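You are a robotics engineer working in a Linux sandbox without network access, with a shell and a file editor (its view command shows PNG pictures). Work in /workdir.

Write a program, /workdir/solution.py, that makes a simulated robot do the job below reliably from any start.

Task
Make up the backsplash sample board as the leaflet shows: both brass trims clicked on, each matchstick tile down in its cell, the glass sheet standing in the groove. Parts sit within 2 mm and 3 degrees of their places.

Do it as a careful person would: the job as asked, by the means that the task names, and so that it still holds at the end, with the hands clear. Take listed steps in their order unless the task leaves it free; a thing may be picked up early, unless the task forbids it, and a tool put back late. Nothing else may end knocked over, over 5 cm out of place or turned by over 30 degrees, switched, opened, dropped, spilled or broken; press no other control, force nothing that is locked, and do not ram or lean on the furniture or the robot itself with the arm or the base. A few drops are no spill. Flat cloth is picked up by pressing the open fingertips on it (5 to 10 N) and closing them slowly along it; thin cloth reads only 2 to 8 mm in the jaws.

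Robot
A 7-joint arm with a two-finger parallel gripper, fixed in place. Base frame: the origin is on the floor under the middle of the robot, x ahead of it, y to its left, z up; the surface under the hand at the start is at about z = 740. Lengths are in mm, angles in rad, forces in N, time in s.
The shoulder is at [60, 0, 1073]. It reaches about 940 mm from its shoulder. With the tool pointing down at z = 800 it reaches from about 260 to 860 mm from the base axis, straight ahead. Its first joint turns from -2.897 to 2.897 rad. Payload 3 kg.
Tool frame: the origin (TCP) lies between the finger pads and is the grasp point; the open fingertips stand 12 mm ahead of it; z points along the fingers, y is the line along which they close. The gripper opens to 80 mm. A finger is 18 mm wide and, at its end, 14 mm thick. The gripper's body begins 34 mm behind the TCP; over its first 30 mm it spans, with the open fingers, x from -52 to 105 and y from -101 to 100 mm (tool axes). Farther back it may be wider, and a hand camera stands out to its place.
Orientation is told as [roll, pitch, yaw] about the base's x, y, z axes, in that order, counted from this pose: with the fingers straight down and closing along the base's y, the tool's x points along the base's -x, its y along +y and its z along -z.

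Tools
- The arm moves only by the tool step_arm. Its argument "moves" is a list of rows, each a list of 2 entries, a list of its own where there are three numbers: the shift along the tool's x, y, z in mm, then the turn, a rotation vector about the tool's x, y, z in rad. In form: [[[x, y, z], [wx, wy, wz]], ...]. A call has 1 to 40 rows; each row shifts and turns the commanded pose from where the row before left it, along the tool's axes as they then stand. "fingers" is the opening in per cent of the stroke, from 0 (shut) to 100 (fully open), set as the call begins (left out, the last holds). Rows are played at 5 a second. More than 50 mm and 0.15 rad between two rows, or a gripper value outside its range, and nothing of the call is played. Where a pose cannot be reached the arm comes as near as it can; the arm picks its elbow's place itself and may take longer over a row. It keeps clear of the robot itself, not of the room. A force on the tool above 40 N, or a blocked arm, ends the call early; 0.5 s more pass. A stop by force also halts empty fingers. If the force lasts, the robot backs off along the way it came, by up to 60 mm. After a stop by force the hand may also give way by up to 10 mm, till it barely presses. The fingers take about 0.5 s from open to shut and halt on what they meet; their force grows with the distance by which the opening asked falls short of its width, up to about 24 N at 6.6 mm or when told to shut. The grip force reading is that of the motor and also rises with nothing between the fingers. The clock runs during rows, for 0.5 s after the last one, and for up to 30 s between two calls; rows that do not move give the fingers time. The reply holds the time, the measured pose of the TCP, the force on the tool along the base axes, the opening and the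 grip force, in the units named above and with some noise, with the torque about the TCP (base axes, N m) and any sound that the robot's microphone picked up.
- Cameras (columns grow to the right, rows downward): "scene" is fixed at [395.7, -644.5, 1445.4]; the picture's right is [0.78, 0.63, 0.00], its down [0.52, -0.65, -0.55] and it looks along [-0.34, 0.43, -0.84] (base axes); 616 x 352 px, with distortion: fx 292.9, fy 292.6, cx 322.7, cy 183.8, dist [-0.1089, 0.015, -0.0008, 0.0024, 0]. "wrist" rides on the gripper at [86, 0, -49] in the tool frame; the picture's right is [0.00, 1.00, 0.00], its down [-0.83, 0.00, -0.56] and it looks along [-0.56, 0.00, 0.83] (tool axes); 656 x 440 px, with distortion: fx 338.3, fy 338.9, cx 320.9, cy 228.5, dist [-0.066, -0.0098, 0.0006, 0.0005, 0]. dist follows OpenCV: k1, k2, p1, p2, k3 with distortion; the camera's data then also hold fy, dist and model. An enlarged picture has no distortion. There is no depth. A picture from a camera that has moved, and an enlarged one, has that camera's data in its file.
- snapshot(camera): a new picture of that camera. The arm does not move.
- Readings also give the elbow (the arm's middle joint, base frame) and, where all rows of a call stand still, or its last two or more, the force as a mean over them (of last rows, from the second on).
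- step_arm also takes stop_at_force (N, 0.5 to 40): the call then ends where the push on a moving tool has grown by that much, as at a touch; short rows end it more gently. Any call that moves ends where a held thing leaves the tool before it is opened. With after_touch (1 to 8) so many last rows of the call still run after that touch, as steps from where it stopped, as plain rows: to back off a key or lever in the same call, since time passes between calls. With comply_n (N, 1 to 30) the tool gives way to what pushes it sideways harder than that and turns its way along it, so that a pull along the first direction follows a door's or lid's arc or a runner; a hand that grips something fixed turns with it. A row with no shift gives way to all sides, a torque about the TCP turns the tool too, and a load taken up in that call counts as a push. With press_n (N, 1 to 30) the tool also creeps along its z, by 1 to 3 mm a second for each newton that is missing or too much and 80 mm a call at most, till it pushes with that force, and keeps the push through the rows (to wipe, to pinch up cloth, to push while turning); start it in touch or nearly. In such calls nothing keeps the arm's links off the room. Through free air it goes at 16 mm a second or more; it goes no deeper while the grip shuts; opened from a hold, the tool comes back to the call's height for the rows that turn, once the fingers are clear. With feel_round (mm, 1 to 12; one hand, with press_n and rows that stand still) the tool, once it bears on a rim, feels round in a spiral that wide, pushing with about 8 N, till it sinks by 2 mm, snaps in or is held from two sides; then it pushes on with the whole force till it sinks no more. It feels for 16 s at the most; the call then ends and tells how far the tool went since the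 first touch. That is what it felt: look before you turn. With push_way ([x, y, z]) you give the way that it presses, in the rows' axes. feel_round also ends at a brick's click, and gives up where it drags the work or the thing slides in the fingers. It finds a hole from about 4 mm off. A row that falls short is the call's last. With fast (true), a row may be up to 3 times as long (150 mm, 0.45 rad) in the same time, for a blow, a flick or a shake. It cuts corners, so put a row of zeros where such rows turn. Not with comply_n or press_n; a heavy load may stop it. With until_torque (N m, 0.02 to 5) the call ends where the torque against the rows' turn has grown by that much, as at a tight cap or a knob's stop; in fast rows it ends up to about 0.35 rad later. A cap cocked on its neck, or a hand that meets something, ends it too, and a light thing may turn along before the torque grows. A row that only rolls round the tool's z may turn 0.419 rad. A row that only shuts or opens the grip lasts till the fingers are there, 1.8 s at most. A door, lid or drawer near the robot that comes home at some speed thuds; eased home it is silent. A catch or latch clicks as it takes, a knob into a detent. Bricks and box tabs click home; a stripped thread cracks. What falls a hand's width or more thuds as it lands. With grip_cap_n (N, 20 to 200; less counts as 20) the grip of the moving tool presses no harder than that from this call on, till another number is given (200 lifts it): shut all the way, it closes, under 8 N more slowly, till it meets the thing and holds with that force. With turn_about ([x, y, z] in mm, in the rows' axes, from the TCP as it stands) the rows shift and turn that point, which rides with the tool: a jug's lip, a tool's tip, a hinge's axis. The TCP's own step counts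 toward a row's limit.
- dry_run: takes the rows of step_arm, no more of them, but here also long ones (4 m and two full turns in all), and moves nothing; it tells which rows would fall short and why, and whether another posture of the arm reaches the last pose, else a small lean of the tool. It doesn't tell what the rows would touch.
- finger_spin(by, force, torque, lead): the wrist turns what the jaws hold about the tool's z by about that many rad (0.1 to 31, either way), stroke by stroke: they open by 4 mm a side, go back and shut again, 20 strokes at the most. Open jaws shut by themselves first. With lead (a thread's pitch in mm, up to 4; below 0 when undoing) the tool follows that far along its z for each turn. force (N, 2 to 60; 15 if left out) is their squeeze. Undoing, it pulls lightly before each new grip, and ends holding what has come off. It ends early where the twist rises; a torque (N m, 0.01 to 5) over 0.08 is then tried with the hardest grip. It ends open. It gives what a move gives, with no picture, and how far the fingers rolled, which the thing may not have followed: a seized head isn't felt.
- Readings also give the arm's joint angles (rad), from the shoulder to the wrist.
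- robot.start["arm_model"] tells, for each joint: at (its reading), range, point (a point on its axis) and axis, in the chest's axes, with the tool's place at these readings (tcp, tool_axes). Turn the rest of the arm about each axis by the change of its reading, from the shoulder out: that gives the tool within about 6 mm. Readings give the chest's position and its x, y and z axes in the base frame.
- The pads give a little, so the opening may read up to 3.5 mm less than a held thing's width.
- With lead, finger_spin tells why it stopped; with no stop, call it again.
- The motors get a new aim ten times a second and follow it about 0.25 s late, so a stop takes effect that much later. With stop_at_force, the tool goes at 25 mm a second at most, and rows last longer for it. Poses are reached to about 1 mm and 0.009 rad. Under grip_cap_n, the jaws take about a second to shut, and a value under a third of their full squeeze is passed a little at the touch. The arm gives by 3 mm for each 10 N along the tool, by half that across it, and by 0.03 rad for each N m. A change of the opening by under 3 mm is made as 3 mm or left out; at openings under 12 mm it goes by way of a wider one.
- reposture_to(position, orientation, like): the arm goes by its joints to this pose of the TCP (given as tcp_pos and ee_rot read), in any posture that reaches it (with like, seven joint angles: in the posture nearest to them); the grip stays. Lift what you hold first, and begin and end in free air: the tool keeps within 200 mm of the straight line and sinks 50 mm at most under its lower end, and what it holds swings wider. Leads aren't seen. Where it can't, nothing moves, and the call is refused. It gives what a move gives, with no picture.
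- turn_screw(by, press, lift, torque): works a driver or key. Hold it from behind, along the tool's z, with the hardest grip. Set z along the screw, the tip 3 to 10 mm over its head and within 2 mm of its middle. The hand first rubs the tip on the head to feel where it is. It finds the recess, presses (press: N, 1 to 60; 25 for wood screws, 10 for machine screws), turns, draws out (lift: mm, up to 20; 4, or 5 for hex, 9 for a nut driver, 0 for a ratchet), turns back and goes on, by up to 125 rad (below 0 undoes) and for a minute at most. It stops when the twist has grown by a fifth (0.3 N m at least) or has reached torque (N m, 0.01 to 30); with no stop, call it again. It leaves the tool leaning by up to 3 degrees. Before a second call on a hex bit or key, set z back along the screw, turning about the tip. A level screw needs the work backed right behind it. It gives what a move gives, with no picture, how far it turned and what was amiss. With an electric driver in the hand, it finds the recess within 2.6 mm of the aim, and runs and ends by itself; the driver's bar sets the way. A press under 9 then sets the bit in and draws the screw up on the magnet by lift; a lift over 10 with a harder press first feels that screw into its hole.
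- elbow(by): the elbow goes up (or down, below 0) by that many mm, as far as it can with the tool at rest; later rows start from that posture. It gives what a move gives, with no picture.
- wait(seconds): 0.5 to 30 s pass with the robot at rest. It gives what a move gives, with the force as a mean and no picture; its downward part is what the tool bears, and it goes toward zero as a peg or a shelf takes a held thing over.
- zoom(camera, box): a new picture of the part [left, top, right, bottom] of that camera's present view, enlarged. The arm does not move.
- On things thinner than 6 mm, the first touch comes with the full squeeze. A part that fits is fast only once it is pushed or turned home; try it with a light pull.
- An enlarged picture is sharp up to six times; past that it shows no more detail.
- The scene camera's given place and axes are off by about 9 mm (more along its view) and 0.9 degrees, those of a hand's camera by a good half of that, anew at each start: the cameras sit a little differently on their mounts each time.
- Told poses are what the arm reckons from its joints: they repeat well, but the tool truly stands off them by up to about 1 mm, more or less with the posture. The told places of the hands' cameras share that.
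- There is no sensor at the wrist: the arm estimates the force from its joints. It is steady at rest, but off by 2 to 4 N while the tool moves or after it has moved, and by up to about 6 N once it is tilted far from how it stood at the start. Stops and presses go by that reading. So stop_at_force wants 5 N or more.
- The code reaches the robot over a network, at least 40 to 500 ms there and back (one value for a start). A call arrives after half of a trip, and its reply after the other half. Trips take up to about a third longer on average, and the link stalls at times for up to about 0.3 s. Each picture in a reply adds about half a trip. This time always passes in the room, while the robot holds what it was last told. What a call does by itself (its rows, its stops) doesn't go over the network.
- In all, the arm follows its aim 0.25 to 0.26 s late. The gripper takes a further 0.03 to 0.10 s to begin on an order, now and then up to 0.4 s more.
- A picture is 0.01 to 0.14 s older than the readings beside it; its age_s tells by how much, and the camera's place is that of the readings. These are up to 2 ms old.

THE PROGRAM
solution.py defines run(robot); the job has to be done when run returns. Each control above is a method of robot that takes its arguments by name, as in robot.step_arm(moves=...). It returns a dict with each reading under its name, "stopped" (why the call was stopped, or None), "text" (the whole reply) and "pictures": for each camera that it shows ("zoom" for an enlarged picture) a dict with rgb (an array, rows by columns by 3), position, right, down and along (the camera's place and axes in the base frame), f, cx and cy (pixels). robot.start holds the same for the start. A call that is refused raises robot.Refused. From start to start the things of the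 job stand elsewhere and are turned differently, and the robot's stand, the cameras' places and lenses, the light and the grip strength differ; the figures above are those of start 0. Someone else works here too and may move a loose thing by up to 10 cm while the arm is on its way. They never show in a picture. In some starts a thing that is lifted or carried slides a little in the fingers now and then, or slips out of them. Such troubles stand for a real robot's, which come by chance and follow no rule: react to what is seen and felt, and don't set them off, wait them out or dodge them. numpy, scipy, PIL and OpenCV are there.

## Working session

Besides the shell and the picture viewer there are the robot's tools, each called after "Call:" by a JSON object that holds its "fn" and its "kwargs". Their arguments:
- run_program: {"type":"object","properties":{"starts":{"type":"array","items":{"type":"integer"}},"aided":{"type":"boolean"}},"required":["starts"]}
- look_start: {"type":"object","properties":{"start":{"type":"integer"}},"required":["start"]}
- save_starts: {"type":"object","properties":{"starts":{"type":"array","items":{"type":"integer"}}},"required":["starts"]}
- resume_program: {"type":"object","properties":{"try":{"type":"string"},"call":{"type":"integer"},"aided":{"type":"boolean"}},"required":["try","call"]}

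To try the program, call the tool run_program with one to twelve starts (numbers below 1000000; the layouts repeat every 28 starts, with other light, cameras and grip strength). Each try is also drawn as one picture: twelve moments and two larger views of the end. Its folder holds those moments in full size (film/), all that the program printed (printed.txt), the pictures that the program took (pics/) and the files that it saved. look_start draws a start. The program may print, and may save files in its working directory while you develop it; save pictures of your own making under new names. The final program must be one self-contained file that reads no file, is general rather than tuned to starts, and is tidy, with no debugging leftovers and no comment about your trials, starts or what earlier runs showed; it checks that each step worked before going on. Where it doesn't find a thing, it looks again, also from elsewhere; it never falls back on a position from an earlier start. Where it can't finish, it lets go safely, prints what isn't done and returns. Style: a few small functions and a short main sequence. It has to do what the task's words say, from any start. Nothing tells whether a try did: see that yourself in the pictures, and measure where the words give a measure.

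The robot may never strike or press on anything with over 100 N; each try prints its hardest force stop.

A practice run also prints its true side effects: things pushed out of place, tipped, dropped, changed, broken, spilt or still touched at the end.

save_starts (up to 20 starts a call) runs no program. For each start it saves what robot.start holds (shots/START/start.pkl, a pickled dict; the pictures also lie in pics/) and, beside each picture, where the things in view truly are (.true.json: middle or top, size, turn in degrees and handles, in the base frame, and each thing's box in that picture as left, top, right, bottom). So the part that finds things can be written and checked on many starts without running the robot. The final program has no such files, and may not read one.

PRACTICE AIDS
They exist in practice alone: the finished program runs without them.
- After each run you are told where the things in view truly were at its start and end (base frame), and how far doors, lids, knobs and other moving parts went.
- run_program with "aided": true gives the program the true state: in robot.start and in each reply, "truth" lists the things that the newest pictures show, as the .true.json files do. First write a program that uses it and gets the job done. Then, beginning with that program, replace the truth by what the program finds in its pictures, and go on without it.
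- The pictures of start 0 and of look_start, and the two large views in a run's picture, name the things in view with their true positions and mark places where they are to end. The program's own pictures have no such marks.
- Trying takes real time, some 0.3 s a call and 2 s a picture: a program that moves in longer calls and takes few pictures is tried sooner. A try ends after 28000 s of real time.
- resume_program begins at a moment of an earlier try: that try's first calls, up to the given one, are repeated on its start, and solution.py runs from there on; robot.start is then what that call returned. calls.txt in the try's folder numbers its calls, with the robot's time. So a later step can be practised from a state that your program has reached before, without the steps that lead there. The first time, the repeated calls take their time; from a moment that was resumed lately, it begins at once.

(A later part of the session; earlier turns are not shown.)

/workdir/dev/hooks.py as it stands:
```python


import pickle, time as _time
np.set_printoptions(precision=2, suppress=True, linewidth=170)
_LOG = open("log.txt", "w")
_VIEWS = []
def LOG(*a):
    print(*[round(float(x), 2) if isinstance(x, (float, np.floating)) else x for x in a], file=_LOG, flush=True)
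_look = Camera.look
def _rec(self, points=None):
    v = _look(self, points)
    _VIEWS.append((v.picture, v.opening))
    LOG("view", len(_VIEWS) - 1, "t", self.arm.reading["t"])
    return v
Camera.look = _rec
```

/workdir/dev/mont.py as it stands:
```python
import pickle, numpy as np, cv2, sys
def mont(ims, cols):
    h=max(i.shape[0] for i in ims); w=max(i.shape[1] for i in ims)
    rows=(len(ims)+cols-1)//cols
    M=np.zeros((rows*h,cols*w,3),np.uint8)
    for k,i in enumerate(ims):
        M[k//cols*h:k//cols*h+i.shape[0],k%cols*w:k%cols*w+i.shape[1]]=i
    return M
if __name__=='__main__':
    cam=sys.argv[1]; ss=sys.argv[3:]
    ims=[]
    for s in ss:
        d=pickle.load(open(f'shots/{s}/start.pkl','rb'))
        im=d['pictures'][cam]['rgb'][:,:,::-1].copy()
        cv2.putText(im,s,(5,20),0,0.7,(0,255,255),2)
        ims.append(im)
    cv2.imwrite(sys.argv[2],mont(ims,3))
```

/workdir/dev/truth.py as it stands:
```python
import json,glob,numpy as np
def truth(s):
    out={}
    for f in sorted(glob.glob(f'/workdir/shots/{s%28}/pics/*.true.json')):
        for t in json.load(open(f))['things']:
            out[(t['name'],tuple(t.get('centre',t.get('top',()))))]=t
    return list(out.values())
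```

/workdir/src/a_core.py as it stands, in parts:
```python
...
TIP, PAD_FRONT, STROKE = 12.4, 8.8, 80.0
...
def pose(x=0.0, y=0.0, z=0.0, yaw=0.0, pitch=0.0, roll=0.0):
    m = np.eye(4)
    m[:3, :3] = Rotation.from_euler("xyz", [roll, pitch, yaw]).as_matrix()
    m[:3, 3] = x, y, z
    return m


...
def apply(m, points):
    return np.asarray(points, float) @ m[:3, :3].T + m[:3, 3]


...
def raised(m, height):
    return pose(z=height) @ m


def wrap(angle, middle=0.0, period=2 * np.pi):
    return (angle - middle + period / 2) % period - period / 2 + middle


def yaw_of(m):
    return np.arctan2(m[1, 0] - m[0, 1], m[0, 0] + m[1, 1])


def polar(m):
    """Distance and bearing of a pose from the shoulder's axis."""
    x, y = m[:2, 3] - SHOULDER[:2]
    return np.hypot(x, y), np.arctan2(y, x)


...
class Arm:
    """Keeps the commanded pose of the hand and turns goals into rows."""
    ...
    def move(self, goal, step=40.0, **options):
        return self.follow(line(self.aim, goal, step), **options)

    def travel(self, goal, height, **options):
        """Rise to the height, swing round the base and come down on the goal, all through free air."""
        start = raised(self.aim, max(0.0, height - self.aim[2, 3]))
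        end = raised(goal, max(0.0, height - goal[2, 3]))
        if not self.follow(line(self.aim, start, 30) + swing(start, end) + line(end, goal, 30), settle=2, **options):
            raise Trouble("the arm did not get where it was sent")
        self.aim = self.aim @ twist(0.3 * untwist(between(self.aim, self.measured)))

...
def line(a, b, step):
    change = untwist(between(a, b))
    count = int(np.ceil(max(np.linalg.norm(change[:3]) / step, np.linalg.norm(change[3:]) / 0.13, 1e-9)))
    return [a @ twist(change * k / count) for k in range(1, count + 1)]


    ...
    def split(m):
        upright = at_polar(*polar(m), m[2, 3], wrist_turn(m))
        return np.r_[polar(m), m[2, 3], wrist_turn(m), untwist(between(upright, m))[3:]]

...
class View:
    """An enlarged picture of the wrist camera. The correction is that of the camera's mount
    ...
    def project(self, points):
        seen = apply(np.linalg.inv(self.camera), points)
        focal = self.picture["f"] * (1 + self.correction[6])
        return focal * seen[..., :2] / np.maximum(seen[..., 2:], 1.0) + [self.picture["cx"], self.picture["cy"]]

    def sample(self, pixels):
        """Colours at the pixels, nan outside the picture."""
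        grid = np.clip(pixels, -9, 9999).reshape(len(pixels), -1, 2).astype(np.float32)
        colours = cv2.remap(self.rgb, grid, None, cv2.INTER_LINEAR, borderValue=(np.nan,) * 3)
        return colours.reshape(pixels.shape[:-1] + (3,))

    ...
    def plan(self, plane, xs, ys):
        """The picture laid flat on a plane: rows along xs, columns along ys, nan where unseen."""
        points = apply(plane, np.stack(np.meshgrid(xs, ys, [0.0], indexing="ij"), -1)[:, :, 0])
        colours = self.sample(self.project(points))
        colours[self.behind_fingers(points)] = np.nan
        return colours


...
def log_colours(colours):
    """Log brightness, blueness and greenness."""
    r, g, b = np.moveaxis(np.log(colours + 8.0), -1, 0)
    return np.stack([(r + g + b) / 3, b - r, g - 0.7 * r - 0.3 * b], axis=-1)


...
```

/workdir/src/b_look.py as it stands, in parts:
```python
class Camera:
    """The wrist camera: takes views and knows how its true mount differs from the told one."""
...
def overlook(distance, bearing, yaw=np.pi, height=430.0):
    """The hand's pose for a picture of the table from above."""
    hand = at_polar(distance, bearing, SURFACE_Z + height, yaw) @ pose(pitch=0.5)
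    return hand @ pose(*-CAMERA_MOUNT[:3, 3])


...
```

Call:
{"fn": "run_program", "kwargs": {"starts": [0,11,19,4]}}

```text
start 0: the program ran to its end; ended at 63 s after 30 calls; force stops 0; side effects: none; picture: runs/010_start0/film.png
truly, at the start (base frame, mm): medium matchstick tile middle [451.0, 246.0, 745.0], turned 81.0 degrees; short matchstick tile middle [690.0, -265.0, 745.0], turned 112.0 degrees; medium matchstick tile middle [722.0, 166.0, 745.0], turned 106.0 degrees; long matchstick tile middle [541.0, -422.0, 745.0], turned -23.0 degrees; long matchstick tile middle [361.0, 382.0, 745.0], turned 173.0 degrees; short matchstick tile middle [620.0, 216.0, 745.0], turned -143.0 degrees; medium matchstick tile middle [661.0, -379.0, 745.0], turned -1.0 degrees; medium matchstick tile middle [362.0, -273.0, 745.0], turned -108.0 degrees; medium matchstick tile middle [539.0, 200.0, 745.0], turned -171.0 degrees; medium matchstick tile middle [547.0, 418.0, 745.0], turned 162.0 degrees; short matchstick tile middle [427.0, 163.0, 745.0], turned 16.0 degrees; long matchstick tile middle [761.0, -44.0, 745.0], turned -49.0 degrees; long matchstick tile middle [565.0, -303.0, 745.0], turned -22.0 degrees; short matchstick tile middle [753.0, -127.0, 745.0], turned -21.0 degrees; long matchstick tile middle [749.0, -424.0, 745.0], turned 15.0 degrees; short matchstick tile middle [453.0, -278.0, 745.0], turned 51.0 degrees
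truly, at the end (base frame, mm): medium matchstick tile middle [451.0, 246.0, 745.0], turned 81.0 degrees; short matchstick tile middle [690.0, -265.0, 745.0], turned 112.0 degrees; medium matchstick tile middle [722.0, 166.0, 745.0], turned 106.0 degrees; long matchstick tile middle [541.0, -422.0, 745.0], turned -23.0 degrees; long matchstick tile middle [361.0, 382.0, 745.0], turned 173.0 degrees; short matchstick tile middle [620.0, 216.0, 745.0], turned -143.0 degrees; medium matchstick tile middle [661.0, -379.0, 745.0], turned -1.0 degrees; medium matchstick tile middle [362.0, -273.0, 745.0], turned -108.0 degrees; medium matchstick tile middle [539.0, 200.0, 745.0], turned -171.0 degrees; short matchstick tile middle [427.0, 163.0, 745.0], turned 16.0 degrees; long matchstick tile middle [761.0, -44.0, 745.0], turned -49.0 degrees; long matchstick tile middle [565.0, -303.0, 745.0], turned -22.0 degrees; short matchstick tile middle [753.0, -127.0, 745.0], turned -21.0 degrees; long matchstick tile middle [749.0, -424.0, 745.0], turned 15.0 degrees; short matchstick tile middle [453.0, -278.0, 745.0], turned 51.0 degrees; glass sheet middle [621.0, -191.0, 793.0], turned 1.0 degrees
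[583.14  -0.02 761.  ] -0.01974878336938266

start 11: the program ran to its end; ended at 68 s after 34 calls; force stops 0; side effects: none; picture: runs/010_start11/film.png
truly, at the start (base frame, mm): medium matchstick tile middle [175.0, 739.0, 745.0], turned 72.0 degrees; short matchstick tile middle [826.0, 347.0, 745.0], turned -135.0 degrees; medium matchstick tile middle [367.0, 647.0, 745.0], turned 47.0 degrees; long matchstick tile middle [450.0, 228.0, 745.0], turned 68.0 degrees; long matchstick tile middle [151.0, 535.0, 745.0], turned 19.0 degrees; short matchstick tile middle [505.0, 713.0, 745.0], turned -142.0 degrees; medium matchstick tile middle [598.0, 27.0, 745.0], turned 55.0 degrees; medium matchstick tile middle [875.0, 266.0, 745.0], turned 69.0 degrees; medium matchstick tile middle [217.0, 667.0, 745.0], turned 139.0 degrees; medium matchstick tile middle [583.0, 599.0, 745.0], turned -82.0 degrees; short matchstick tile middle [308.0, 550.0, 745.0], turned 74.0 degrees; long matchstick tile middle [461.0, 760.0, 745.0], turned 48.0 degrees; long matchstick tile middle [703.0, 279.0, 745.0], turned 50.0 degrees; short matchstick tile middle [578.0, 157.0, 745.0], turned 127.0 degrees; long matchstick tile middle [749.0, 217.0, 745.0], turned 71.0 degrees; short matchstick tile middle [825.0, 145.0, 745.0], turned 87.0 degrees
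truly, at the end (base frame, mm): medium matchstick tile middle [175.0, 739.0, 745.0], turned 72.0 degrees; short matchstick tile middle [826.0, 347.0, 745.0], turned -135.0 degrees; medium matchstick tile middle [367.0, 647.0, 745.0], turned 47.0 degrees; long matchstick tile middle [450.0, 228.0, 745.0], turned 68.0 degrees; long matchstick tile middle [151.0, 535.0, 745.0], turned 19.0 degrees; short matchstick tile middle [505.0, 713.0, 745.0], turned -142.0 degrees; medium matchstick tile middle [598.0, 27.0, 745.0], turned 55.0 degrees; medium matchstick tile middle [875.0, 266.0, 745.0], turned 69.0 degrees; medium matchstick tile middle [217.0, 667.0, 745.0], turned 139.0 degrees; medium matchstick tile middle [583.0, 599.0, 745.0], turned -82.0 degrees; short matchstick tile middle [308.0, 550.0, 745.0], turned 74.0 degrees; long matchstick tile middle [461.0, 760.0, 745.0], turned 48.0 degrees; long matchstick tile middle [703.0, 279.0, 745.0], turned 50.0 degrees; short matchstick tile middle [578.0, 157.0, 745.0], turned 127.0 degrees; long matchstick tile middle [749.0, 217.0, 745.0], turned 71.0 degrees; short matchstick tile middle [825.0, 145.0, 745.0], turned 87.0 degrees
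[517.87 447.81 761.  ] 44.950048063250435

start 19: the program ran to its end; ended at 56 s after 30 calls; force stops 0; side effects: none; picture: runs/010_start19/film.png
truly, at the start (base frame, mm): medium matchstick tile middle [772.0, 523.0, 745.0], turned -43.0 degrees; short matchstick tile middle [404.0, -255.0, 745.0], turned -17.0 degrees; medium matchstick tile middle [447.0, 122.0, 745.0], turned -160.0 degrees; long matchstick tile middle [463.0, -39.0, 745.0], turned 150.0 degrees; long matchstick tile middle [738.0, 430.0, 745.0], turned 17.0 degrees; short matchstick tile middle [656.0, 495.0, 745.0], turned -23.0 degrees; medium matchstick tile middle [593.0, -224.0, 745.0], turned 106.0 degrees; medium matchstick tile middle [770.0, -340.0, 745.0], turned 122.0 degrees; medium matchstick tile middle [661.0, 337.0, 745.0], turned 115.0 degrees; medium matchstick tile middle [563.0, 470.0, 745.0], turned -83.0 degrees; short matchstick tile middle [589.0, 376.0, 745.0], turned -21.0 degrees; long matchstick tile middle [515.0, 282.0, 745.0], turned -34.0 degrees; long matchstick tile middle [775.0, 66.0, 745.0], turned 94.0 degrees; short matchstick tile middle [775.0, -189.0, 745.0], turned 136.0 degrees; long matchstick tile middle [859.0, -165.0, 745.0], turned 119.0 degrees; short matchstick tile middle [651.0, -289.0, 745.0], turned -55.0 degrees
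truly, at the end (base frame, mm): short matchstick tile middle [404.0, -255.0, 745.0], turned -17.0 degrees; medium matchstick tile middle [447.0, 122.0, 745.0], turned -160.0 degrees; long matchstick tile middle [463.0, -39.0, 745.0], turned 150.0 degrees; medium matchstick tile middle [593.0, -224.0, 745.0], turned 106.0 degrees; medium matchstick tile middle [770.0, -340.0, 745.0], turned 122.0 degrees; medium matchstick tile middle [661.0, 337.0, 745.0], turned 115.0 degrees; medium matchstick tile middle [563.0, 470.0, 745.0], turned -83.0 degrees; short matchstick tile middle [589.0, 376.0, 745.0], turned -21.0 degrees; long matchstick tile middle [515.0, 282.0, 745.0], turned -34.0 degrees; long matchstick tile middle [775.0, 66.0, 745.0], turned 94.0 degrees; short matchstick tile middle [775.0, -189.0, 745.0], turned 136.0 degrees; long matchstick tile middle [859.0, -165.0, 745.0], turned 119.0 degrees; short matchstick tile middle [651.0, -289.0, 745.0], turned -55.0 degrees; glass sheet middle [678.0, -98.0, 793.0], turned -4.0 degrees; edge trim middle [390.0, 234.0, 746.0], turned 28.0 degrees; drip pan middle [677.0, -405.0, 745.0], turned 0.0 degrees
[631.79  99.86 761.  ] 0.03510282451834191

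start 4: the program ran to its end; ended at 51 s after 30 calls; force stops 0; side effects: none; picture: runs/010_start4/film.png
truly, at the start (base frame, mm): medium matchstick tile middle [571.0, 197.0, 745.0], turned -50.0 degrees; short matchstick tile middle [822.0, -286.0, 745.0], turned -174.0 degrees; medium matchstick tile middle [489.0, 364.0, 745.0], turned 1.0 degrees; long matchstick tile middle [348.0, -353.0, 745.0], turned 38.0 degrees; long matchstick tile middle [482.0, 467.0, 745.0], turned 90.0 degrees; short matchstick tile middle [653.0, 163.0, 745.0], turned 164.0 degrees; medium matchstick tile middle [595.0, -246.0, 745.0], turned -3.0 degrees; medium matchstick tile middle [299.0, -180.0, 745.0], turned 11.0 degrees; medium matchstick tile middle [392.0, 370.0, 745.0], turned 45.0 degrees; medium matchstick tile middle [701.0, 279.0, 745.0], turned -79.0 degrees; short matchstick tile middle [359.0, 230.0, 745.0], turned -23.0 degrees; long matchstick tile middle [656.0, 387.0, 745.0], turned 24.0 degrees; long matchstick tile middle [783.0, -176.0, 745.0], turned 125.0 degrees; short matchstick tile middle [632.0, -332.0, 745.0], turned 162.0 degrees; long matchstick tile middle [653.0, -460.0, 745.0], turned -80.0 degrees; short matchstick tile middle [267.0, -84.0, 745.0], turned 130.0 degrees
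truly, at the end (base frame, mm): medium matchstick tile middle [571.0, 197.0, 745.0], turned -50.0 degrees; short matchstick tile middle [822.0, -286.0, 745.0], turned -174.0 degrees; medium matchstick tile middle [489.0, 364.0, 745.0], turned 1.0 degrees; long matchstick tile middle [348.0, -353.0, 745.0], turned 38.0 degrees; long matchstick tile middle [482.0, 467.0, 745.0], turned 90.0 degrees; short matchstick tile middle [653.0, 163.0, 745.0], turned 164.0 degrees; medium matchstick tile middle [595.0, -246.0, 745.0], turned -3.0 degrees; medium matchstick tile middle [299.0, -180.0, 745.0], turned 11.0 degrees; medium matchstick tile middle [392.0, 370.0, 745.0], turned 45.0 degrees; medium matchstick tile middle [701.0, 279.0, 745.0], turned -79.0 degrees; short matchstick tile middle [359.0, 230.0, 745.0], turned -23.0 degrees; long matchstick tile middle [656.0, 387.0, 745.0], turned 24.0 degrees; long matchstick tile middle [783.0, -176.0, 745.0], turned 125.0 degrees; short matchstick tile middle [632.0, -332.0, 745.0], turned 162.0 degrees; long matchstick tile middle [653.0, -460.0, 745.0], turned -80.0 degrees; short matchstick tile middle [267.0, -84.0, 745.0], turned 130.0 degrees
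[531.48  -0.31 761.  ] -0.038514290107000713
```

```bash
cd /workdir && cat runs/010_start11/log.txt | grep -v view; cat > dev/showlog.py <<'E'
import pickle,sys,cv2
sys.path.insert(0,'dev')
from mont import mont
ims=[]
for spec in sys.argv[2:]:
    run,idx=spec.split(':')
    log=pickle.load(open(f'runs/{run}/log.pkl','rb'))[0]
    for k in idx.split(','):
        im=log[int(k)][0]['rgb'][:,:,::-1].copy(); cv2.putText(im,f'{run}:{k}',(5,16),0,0.55,(255,0,255),2); ims.append(im)
cv2.imwrite('v/a.png',mont(ims,int(sys.argv[1])))
E
python dev/showlog.py 3 010_start19:-7,-6,-5,-4,-3,-2 010_start4:-6,-2,-1
```

```text
cal 0.88 [519.29 447.58 756.82]
cal 0.89 [517.75 446.28 757.59]
cal 0.97 [518.15 445.72 758.1 ]
cal 0.99 [517.9 450.2 757.4]
cal 1.0 [518.37 449.21 757.04]
cal 1.0 [516.68 448.6  757.17]
[-0.07 -0.13 -0.02 -0.   -0.   -0.  ] [0.138, -0.599, -0.129, 2.782, -0.147, 0.459, -3.039]
[ 0.04 -0.2  -0.42 -0.   -0.    0.  ] [0.723, -0.597, 0.059, 2.787, 0.068, 0.456, -3.189]
[-0.06 -0.01  0.23  0.    0.    0.  ] [1.335, -0.609, 0.218, 2.784, 0.257, 0.461, -3.325]
[ 0.19  0.07 -0.26  0.   -0.   -0.  ] [1.168, 0.15, 0.274, 2.026, -0.082, 0.475, -3.082]
[-0.43  0.08  0.03 -0.    0.    0.  ] [0.871, 0.147, 0.126, 2.026, -0.033, 0.466, -3.121]
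[ 0.18 -0.24  0.1  -0.   -0.    0.  ] [0.592, 0.145, -0.038, 2.026, 0.016, 0.471, -3.156]
[ 0.35 -0.37  0.28 -0.   -0.    0.  ] [0.393, 0.15, -0.284, 2.026, 0.089, 0.475, -3.204]
```

View /workdir/v/a.png

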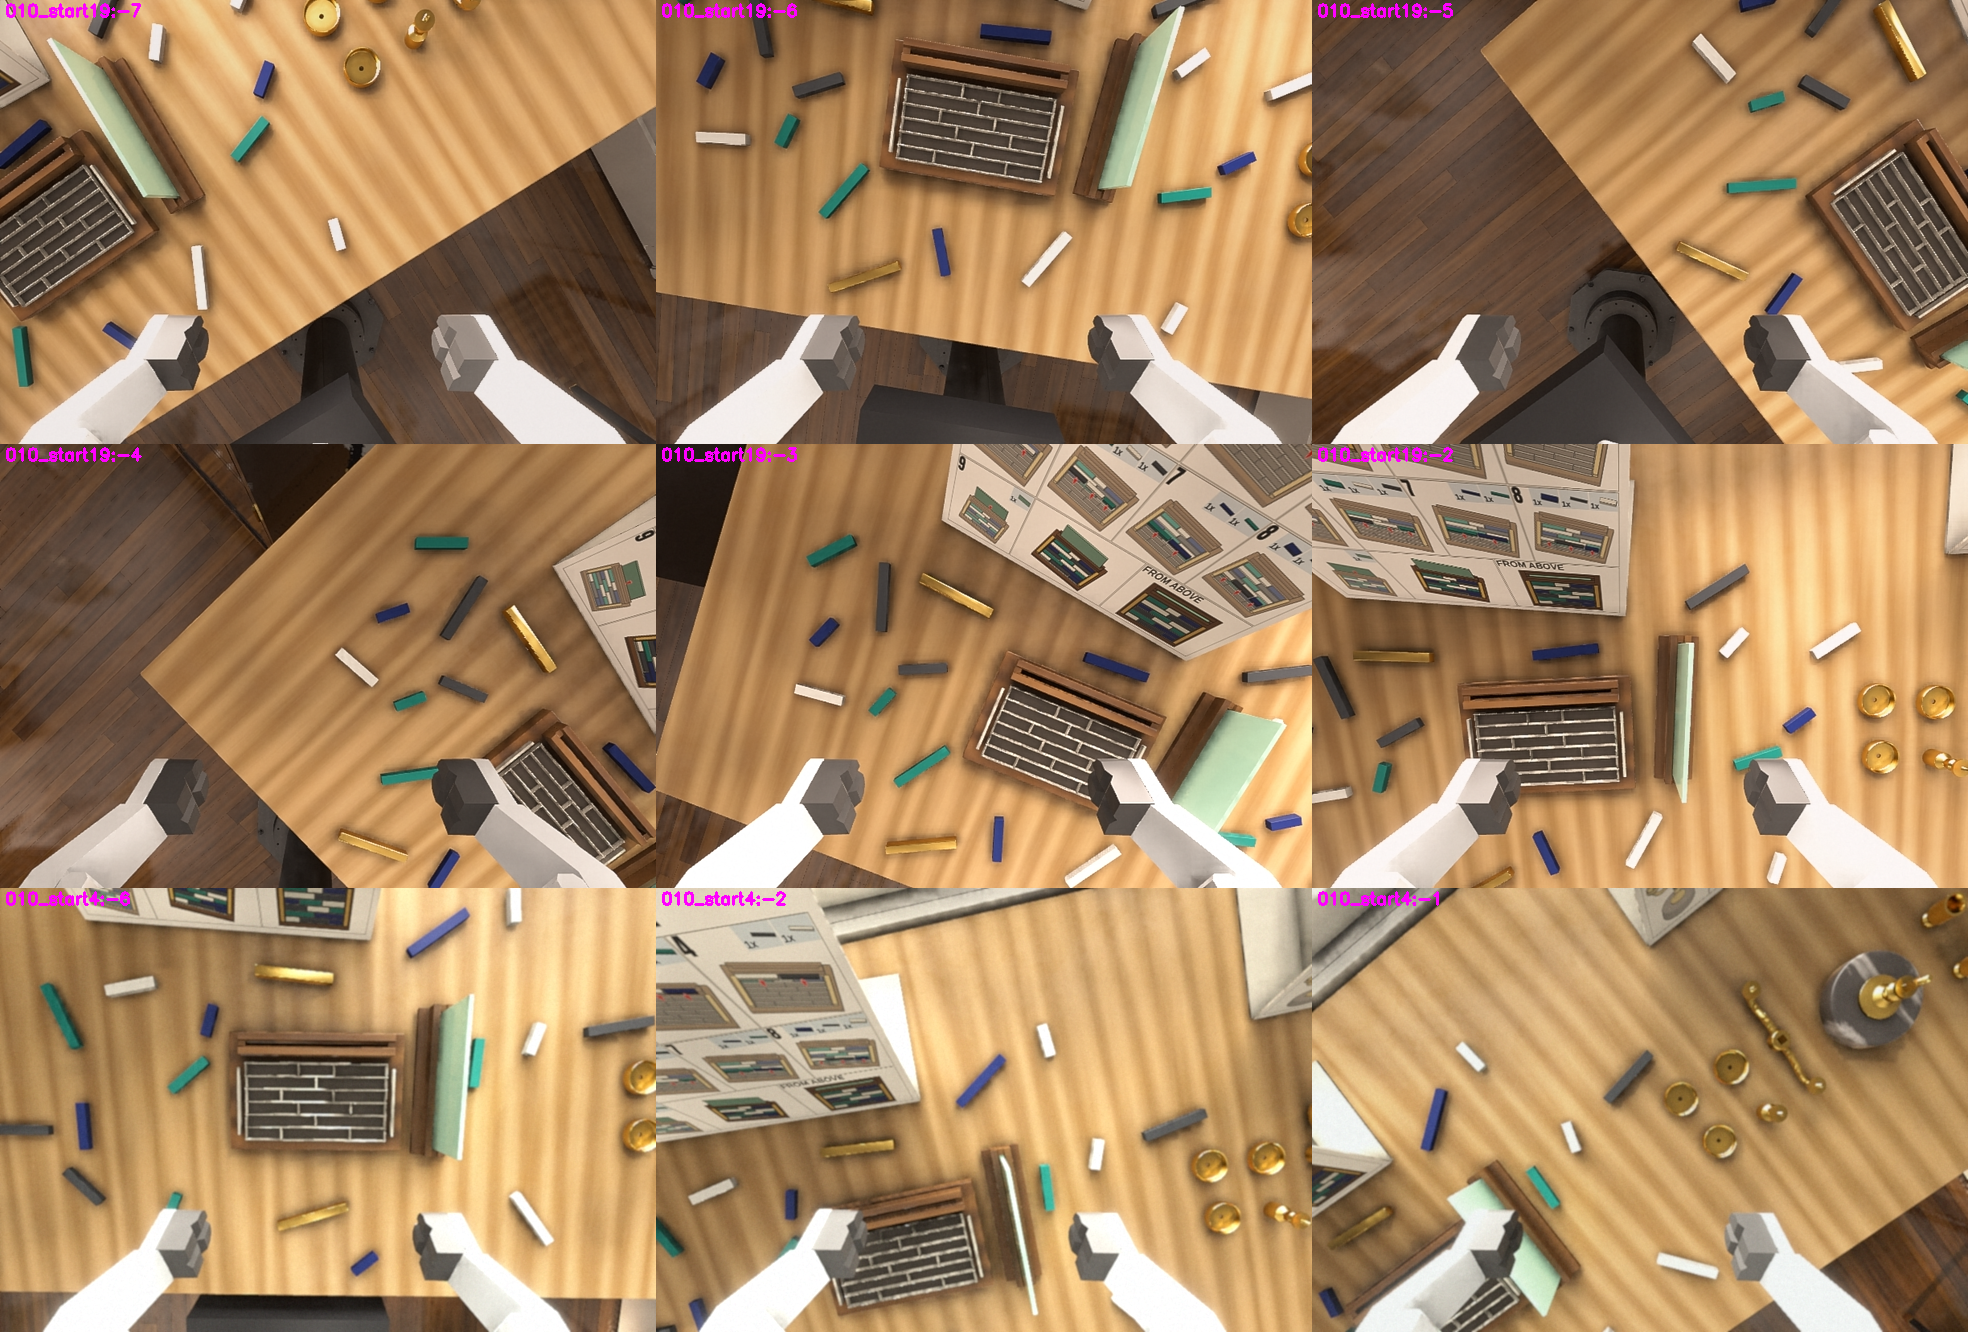

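```bash
cd /workdir && cat > dev/common.py <<'E'
import pickle,sys,glob,time
sys.path.insert(0,'/workdir/dev')
from truth import truth
from mont import mont
import glob as _g
for _f in sorted(_g.glob('/workdir/src/*.py')): exec(open(_f).read())
np.set_printoptions(precision=2,suppress=True,linewidth=190)
def LOG(*a): pass
def load(run):
    log,board,corr=pickle.load(open(f'/workdir/runs/{run}/log.pkl','rb'))[:3]
    return [View(p,corr,w) for p,w in log],board
def load_old(s):
    log,_=pickle.load(open(f'/workdir/runs/009_start{s}/log.pkl','rb'))
    corr,board,e=pickle.load(open('/workdir/dev/cal.pkl','rb'))[s]
    return [View(p,corr,w) for p,m,a,w in log],pose(*board[:2,3],761,yaw_of(board))
def show(ims,cols,name='a'):
    cv2.imwrite(f'/workdir/v/{name}.png',mont([np.clip(np.nan_to_num(i if i.ndim==3 else np.dstack([i]*3)),0,255).astype(np.uint8)[:,:,::-1] for i in ims],cols))
E
cat > dev/t_feat.py <<'E'
exec(open('/workdir/dev/common.py').read())
ims=[]
for run,k in (('010_start19',-3),('010_start4',-2),('010_start11',-6),('010_start0',-3)):
    views,board=load(run); v=views[k]
    f=log_colours(cv2.GaussianBlur(v.rgb,(0,0),0.8))
    med=np.median(f.reshape(-1,3),0); print(med)
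    ims+=[v.rgb,128+(f[...,1]-med[1])*200,128+(f[...,2]-med[2])*600]
show(ims,3)
E
python dev/t_feat.py
```

```text
[ 4.86 -0.65 -0.07]
[ 5.11 -0.58 -0.03]
[ 4.84 -0.46 -0.01]
[ 5.05 -0.47 -0.03]
```

View /workdir/v/a.png

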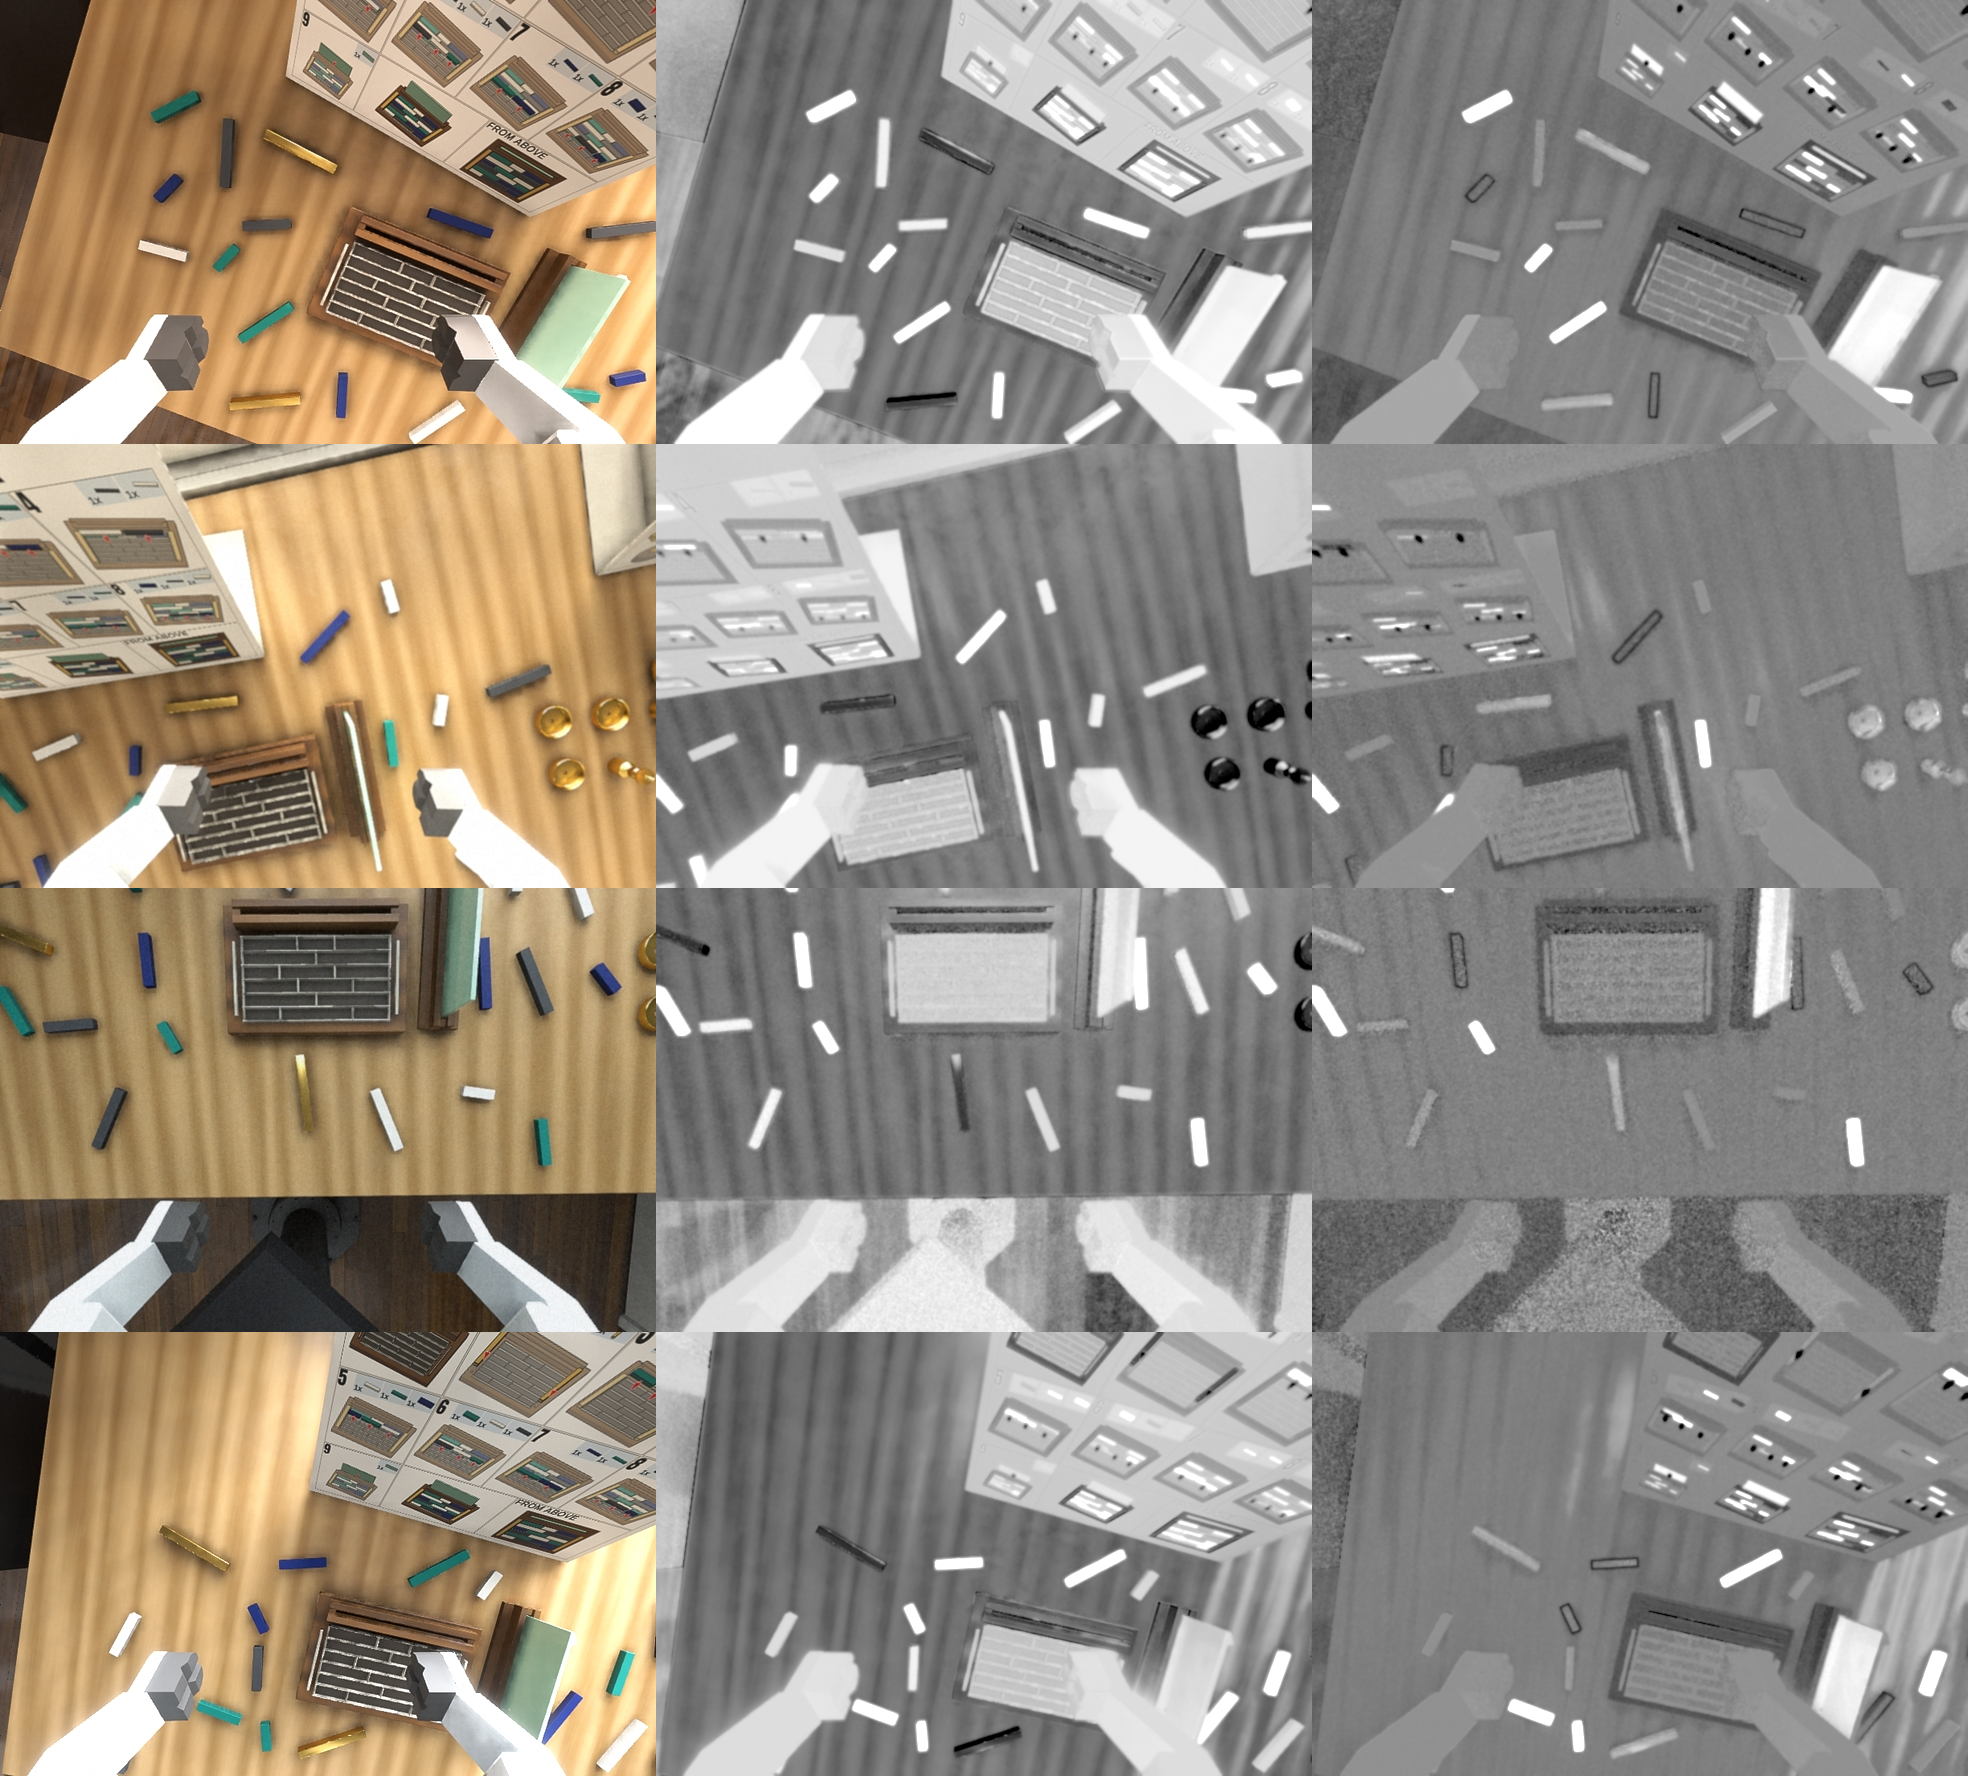

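```bash
cd /workdir && cat > dev/t_x.py <<'E'
exec(open('/workdir/dev/common.py').read())
import json
seen={}
for f in glob.glob('shots/*/pics/*.true.json')+glob.glob('runs/*/pics/*.true.json'):
    for t in json.load(open(f))['things']:
        seen.setdefault(t['name'],(t.get('size'),t.get('centre'),f))
for k,v in seen.items(): print(k,v)
# plane sweep for the leaflet: photo-consistency between two survey views
for run in ('010_start19','010_start4','010_start0'):
    views,board=load(run); a,b=views[-3],views[-2]
    xs,ys=np.arange(100.,420,1),np.arange(-400.,400,1)
    res=[]
    for h in (10,30,60,100,140):
        pl=board@pose(z=h-21)
        A,B=[np.nan_to_num(log_colours(v.plan(pl,xs,ys))[...,0]) for v in (a,b)]
        A,B=[ndimage.gaussian_filter(I,1)-ndimage.gaussian_filter(I,6) for I in (A,B)]
        best=(0,)
        for yaw in np.radians(np.arange(-15,15.1,1)):
            for x0 in np.arange(150,400,1.):
                y=np.arange(-60,160); x=(x0+np.tan(yaw)*y-100).astype(int).clip(0,len(xs)-1)
                p,q=A[x,y+400],B[x,y+400]
                c=(p@q)/np.sqrt((p@p)*(q@q)+1e-2)
                if c>best[0]: best=(round(c,2),x0,round(np.degrees(yaw)))
        res.append((h,)+tuple(float(v) for v in best))
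    print(run,res)
E
python dev/t_x.py
```

```text
medium matchstick tile ([74.0, 15.0, 10.0], [458.0, 205.0, 745.0], 'shots/3/pics/000_wrist.true.json')
short matchstick tile ([48.0, 15.0, 10.0], [439.0, -63.0, 745.0], 'shots/3/pics/000_wrist.true.json')
long matchstick tile ([100.0, 15.0, 10.0], [416.0, -186.0, 745.0], 'shots/3/pics/000_wrist.true.json')
glass sheet ([200.0, 6.0, 90.0], [346.0, -540.0, 793.0], 'shots/1/pics/000_wrist.true.json')
010_start19 [(10, 0.9900000095367432, 209.0, 7.0), (30, 0.949999988079071, 222.0, 7.0), (60, 0.9599999785423279, 239.0, 7.0), (100, 0.9300000071525574, 262.0, 7.0), (140, 0.8500000238418579, 288.0, 3.0)]
010_start4 [(10, 0.9900000095367432, 247.0, 3.0), (30, 0.9900000095367432, 248.0, 4.0), (60, 0.9800000190734863, 289.0, 4.0), (100, 0.8700000047683716, 237.0, 4.0), (140, 0.8299999833106995, 327.0, 1.0)]
010_start0 [(10, 0.9800000190734863, 237.0, 9.0), (30, 0.9599999785423279, 260.0, 3.0), (60, 0.949999988079071, 278.0, 2.0), (100, 0.9200000166893005, 300.0, 3.0), (140, 0.7200000286102295, 373.0, 14.0)]
```

```bash
cd /workdir && cat > dev/t_x.py <<'E'
exec(open('/workdir/dev/common.py').read())
for s in range(28):
    out=[]
    for t in truth(s):
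        if 'tile' not in t['name']: continue
        at=pose(*t['centre'],np.radians(t['yaw'])); r,b=polar(at)
        if r>792 or r<300: out.append('r%d L%d a%d'%(r,t['size'][0],abs(np.degrees(wrap(yaw_of(at)-b,0,np.pi)))))
    print(s,' | '.join(out))
views,board=load('010_start19'); v=views[-5]
pl=v.hand@pose(-8.8,0,0,pitch=-np.pi/2)
xs,ys=np.arange(45,-20,-0.1),np.arange(-100,100,0.1)
im=v.sample(v.project(apply(pl, np.stack(np.meshgrid(xs, ys, [0.0], indexing="ij"), -1)[:, :, 0])))
im=np.nan_to_num(im).copy()
for y in range(-100,101,10): cv2.line(im,((y+100)*10,0),((y+100)*10,650),(255,0,0),1); cv2.putText(im,str(y),((y+100)*10+2,640),0,0.5,(0,255,0),1)
for z in range(-20,45,10): cv2.line(im,(0,(45-z)*10),(2000,(45-z)*10),(255,0,0),1); cv2.putText(im,str(z),(1000,(45-z)*10-2),0,0.5,(0,255,0),1)
show([cv2.resize(im,None,fx=0.7,fy=0.7,interpolation=cv2.INTER_AREA)],1)
E
python dev/t_x.py
```

```text
0 r809 L100 a46
1 r863 L74 a25 | r814 L100 a36
2 r281 L48 a65
3 r802 L74 a38 | r870 L100 a60
4 r813 L48 a26 | r299 L74 a47 | r223 L48 a27
5 r872 L100 a89 | r797 L100 a85
6 
7 r816 L74 a9 | r793 L100 a39
8 r820 L74 a67
9 r817 L74 a89 | r842 L100 a68
10 r831 L74 a80 | r825 L100 a55
11 r840 L48 a20 | r840 L48 a20 | r857 L74 a50 | r795 L74 a49 | r859 L100 a14
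12 
13 r799 L74 a23
14 r880 L100 a11
15 r270 L100 a33 | r241 L48 a68
16 
17 r812 L74 a46 | r825 L74 a70 | r824 L100 a24
18 r860 L74 a14 | r797 L100 a43 | r867 L100 a58
19 r883 L74 a79 | r802 L100 a15 | r815 L100 a49
20 
21 r829 L100 a69
22 r806 L100 a30 | r850 L100 a24
23 r805 L48 a9
24 r834 L100 a80
25 r849 L74 a69 | r830 L48 a25 | r878 L100 a7
26 r830 L74 a66 | r284 L74 a5 | r824 L48 a83
27 r813 L74 a4
```

View /workdir/v/a.png

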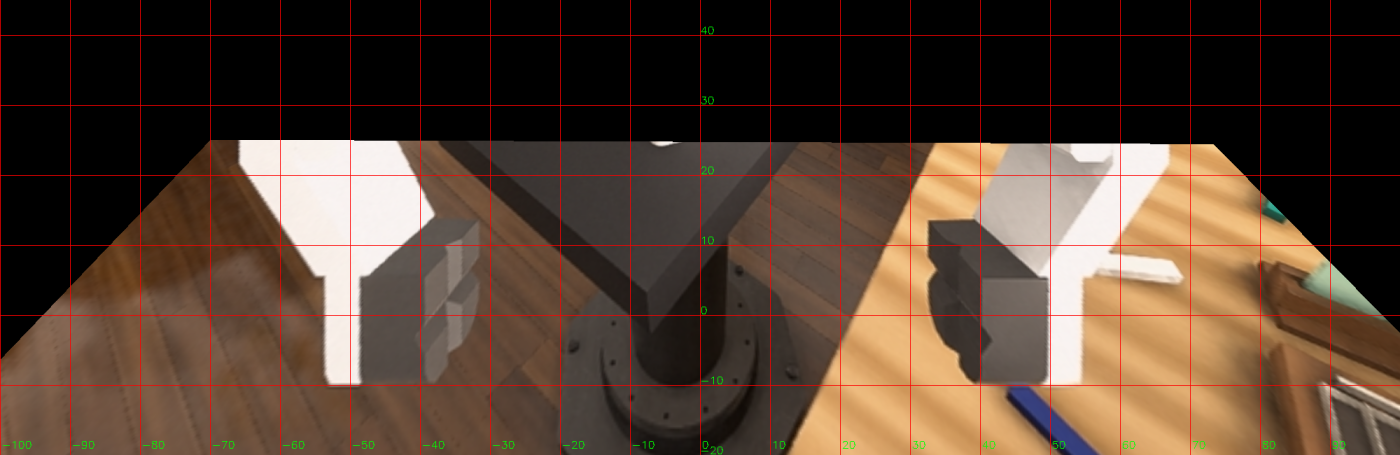

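```bash
cd /workdir && cat > dev/exp1.py <<'E'

def true_at(robot, near):
    T=robot.snapshot(camera='wrist')['truth']
    T=T['things'] if isinstance(T,dict) else T
    t=min(T,key=lambda t:np.hypot(*(np.array(t['centre'][:2])-near[:2,3])))
    return pose(*t['centre'],np.radians(t['yaw'])),t
def run(robot):
    arm=Arm(robot); camera=Camera(arm)
    arm.travel(overlook(640,-0.85),1000,fingers=0)
    T=robot.snapshot(camera='wrist')['truth']
    for t in (T['things'] if isinstance(T,dict) else T):
        if 'tile' not in t['name']: print(t['name'],t['centre'],t['size'])
    for yaw,pitch,roll in ((np.pi-0.7,30,0),(np.pi-0.7,42,0),(np.pi-0.7,50,0),(-0.7,-20,0),(-0.7,-28,0),(-0.7,-35,0),(0.87,0,22),(0.87,0,30)):
        g=pose(500,-400,790,yaw)@pose(pitch=np.radians(pitch),roll=np.radians(roll))
        arm.travel(g,850)
        arm.move(raised(g,-48),step=2,stop_at_force=6)
        print('touch',pitch,roll,arm.reading['tcp_pos'],arm.aim[2,3].round(1),arm.reading['force'],arm.reading['torque'])
        arm.move(raised(arm.aim,30))
    at=pose(593,-224,745,np.radians(106))
    for tilt,deep,way,step,hy in ((0,2,(-40,0),4,np.pi),(0,4,(40,0),4,np.pi),(0,3,(-40,0),10,np.pi),(0,3,(0,-40),4,np.pi),(0,3,(40,0),4,np.pi/2),(30,2,(-40,0),4,np.pi-0.35),(30,3,(40,0),4,np.pi-0.35)):
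        th=np.radians(tilt)
        g=pose(*at[:2,3],750,hy)@pose(pitch=th)@pose(-7*(tilt>0),0,TIP)
        arm.travel(raised(g,60),850)
        at,t=true_at(robot,at)
        g=pose(*at[:2,3],750,hy)@pose(pitch=th)@pose(-7*(tilt>0),0,TIP)
        arm.move(raised(g,5)); arm.move(raised(g,-5),step=1,stop_at_force=5)
        z=arm.aim[2,3]-g[2,3]
        arm.move(raised(arm.aim,-deep),settle=2); f=arm.reading['force']
        arm.move(pose(*way)@arm.aim,step=step); f2=arm.reading['force']
        arm.move(raised(arm.aim,50))
        new,t=true_at(robot,at)
        print('drag',tilt,deep,way,step,'z %.1f'%z,f,f2,(new-at)[:2,3],t['yaw'],t['tilt']); at=new
E
cat src/a_core.py src/b_look.py dev/hooks.py dev/exp1.py > solution.py
```

```text
(no output)
```

Call:
{"fn": "run_program", "kwargs": {"starts": [19], "aided": true}}

```text
start 19: the program crashed; ended at 18 s after 6 calls; force stops 0; side effects: none; picture: runs/011_start19/film.png
truly, at the start (base frame, mm): medium matchstick tile middle [772.0, 523.0, 745.0], turned -43.0 degrees; short matchstick tile middle [404.0, -255.0, 745.0], turned -17.0 degrees; medium matchstick tile middle [447.0, 122.0, 745.0], turned -160.0 degrees; long matchstick tile middle [463.0, -39.0, 745.0], turned 150.0 degrees; long matchstick tile middle [738.0, 430.0, 745.0], turned 17.0 degrees; short matchstick tile middle [656.0, 495.0, 745.0], turned -23.0 degrees; medium matchstick tile middle [593.0, -224.0, 745.0], turned 106.0 degrees; medium matchstick tile middle [770.0, -340.0, 745.0], turned 122.0 degrees; medium matchstick tile middle [661.0, 337.0, 745.0], turned 115.0 degrees; medium matchstick tile middle [563.0, 470.0, 745.0], turned -83.0 degrees; short matchstick tile middle [589.0, 376.0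, 745.0], turned -21.0 degrees; long matchstick tile middle [515.0, 282.0, 745.0], turned -34.0 degrees; long matchstick tile middle [775.0, 66.0, 745.0], turned 94.0 degrees; short matchstick tile middle [775.0, -189.0, 745.0], turned 136.0 degrees; long matchstick tile middle [859.0, -165.0, 745.0], turned 119.0 degrees; short matchstick tile middle [651.0, -289.0, 745.0], turned -55.0 degrees
truly, at the end (base frame, mm): medium matchstick tile middle [772.0, 523.0, 745.0], turned -43.0 degrees; medium matchstick tile middle [447.0, 122.0, 745.0], turned -160.0 degrees; long matchstick tile middle [463.0, -39.0, 745.0], turned 150.0 degrees; long matchstick tile middle [738.0, 430.0, 745.0], turned 17.0 degrees; short matchstick tile middle [656.0, 495.0, 745.0], turned -23.0 degrees; medium matchstick tile middle [593.0, -224.0, 745.0], turned 106.0 degrees; medium matchstick tile middle [770.0, -340.0, 745.0], turned 122.0 degrees; medium matchstick tile middle [661.0, 337.0, 745.0], turned 115.0 degrees; medium matchstick tile middle [563.0, 470.0, 745.0], turned -83.0 degrees; short matchstick tile middle [589.0, 376.0, 745.0], turned -21.0 degrees; long matchstick tile middle [515.0, 282.0, 745.0], turned -34.0 degrees; long matchstick tile middle [775.0, 66.0, 745.0], turned 94.0 degrees; short matchstick tile middle [775.0, -189.0, 745.0], turned 136.0 degrees; long matchstick tile middle [859.0, -165.0, 745.0], turned 119.0 degrees; short matchstick tile middle [651.0, -289.0, 745.0], turned -55.0 degrees; glass sheet middle [678.0, -98.0, 793.0], turned -4.0 degrees
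touch 30 0 [499.0, -400.3, 755.1] 755.1 [1.0, -0.2, 0.8] [-0.11, 0.03, 0.11]
Traceback (most recent call last):
  File "solution.py", line 527, in run
    arm.travel(g,850)
    ~~~~~~~~~~^^^^^^^
  File "solution.py", line 170, in travel
    raise Trouble("the arm did not get where it was sent")
<run_path>.Trouble: the arm did not get where it was sent
```

```bash
cd /workdir && python - <<'E'
import pickle
d=pickle.load(open('shots/0/start.pkl','rb'))
m=d['arm_model']
print(m if len(str(m))<1800 else str(m)[:1800])
E
python - <<'E'
s=open('/workdir/dev/exp1.py').read()
s=s.replace("        arm.travel(g,850)\n        arm.move(raised(g,-48)","        try: arm.travel(g,850)\n        except Trouble: print(arm.reading['text']); continue\n        arm.move(raised(g,-48)")
s=s.replace("g=pose(500,-400,790,yaw)","g=pose(*((820,-270) if pitch>0 else (500,-400)),790,yaw+0.36*(pitch>0))")
s=s.replace("((np.pi-0.7,30,0),(np.pi-0.7,42,0),(np.pi-0.7,50,0),","(")
s=s.replace("(0.87,0,30)):","(0.87,0,30),(-0.7,36,0),(-0.7,44,0),(-0.7,52,0)):").replace("g=pose(*((820,-270) if pitch>0 else (500,-400)),790,yaw+0.36*(pitch>0))","g=pose(*((440,-400) if pitch>0 else (500,-400)),790,yaw)")
s=s.replace("overlook(640,-0.85)","overlook(720,-0.9)").replace("        if 'tile' not in t['name']: print","        print")
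open('/workdir/dev/exp1.py','w').write(s)
E
cat src/a_core.py src/b_look.py dev/hooks.py dev/exp1.py > solution.py
```

```text
{'at': [0.25395, -0.62064, 0.00367, 2.64871, 0.00314, 1.11265, 0.25639], 'range': [[-2.86234, 2.86234], [-1.72788, 1.72788], [-2.86234, 2.86234], [0.10472, 3.03687], [-2.86234, 2.86234], [-0.57596, 3.12414], [-3.64774, 2.07694]], 'point': [[60.0, 0.0, 0.0], [60.0, 0.0, 0.0], [-117.9, -46.2, 257.1], [-53.0, -29.0, 305.0], [315.5, 67.6, 209.5], [315.5, 67.6, 209.5], [400.8, 89.9, 102.6]], 'axis': [[0.0, 0.0, 1.0], [-0.2513, 0.9679, 0.0], [-0.5629, -0.1461, 0.8135], [-0.2541, 0.9672, -0.0021], [0.868, 0.2271, -0.4415], [-0.2527, 0.9675, 0.0008], [0.0007, 0.001, -1.0]], 'slides': [False, False, False, False, False, False, False], 'tcp': [400.8, 90.0, 2.6], 'tool_axes': [[-1.0, 0.0009, -0.0007], [0.0009, 1.0, 0.001], [0.0007, 0.001, -1.0]]}
```

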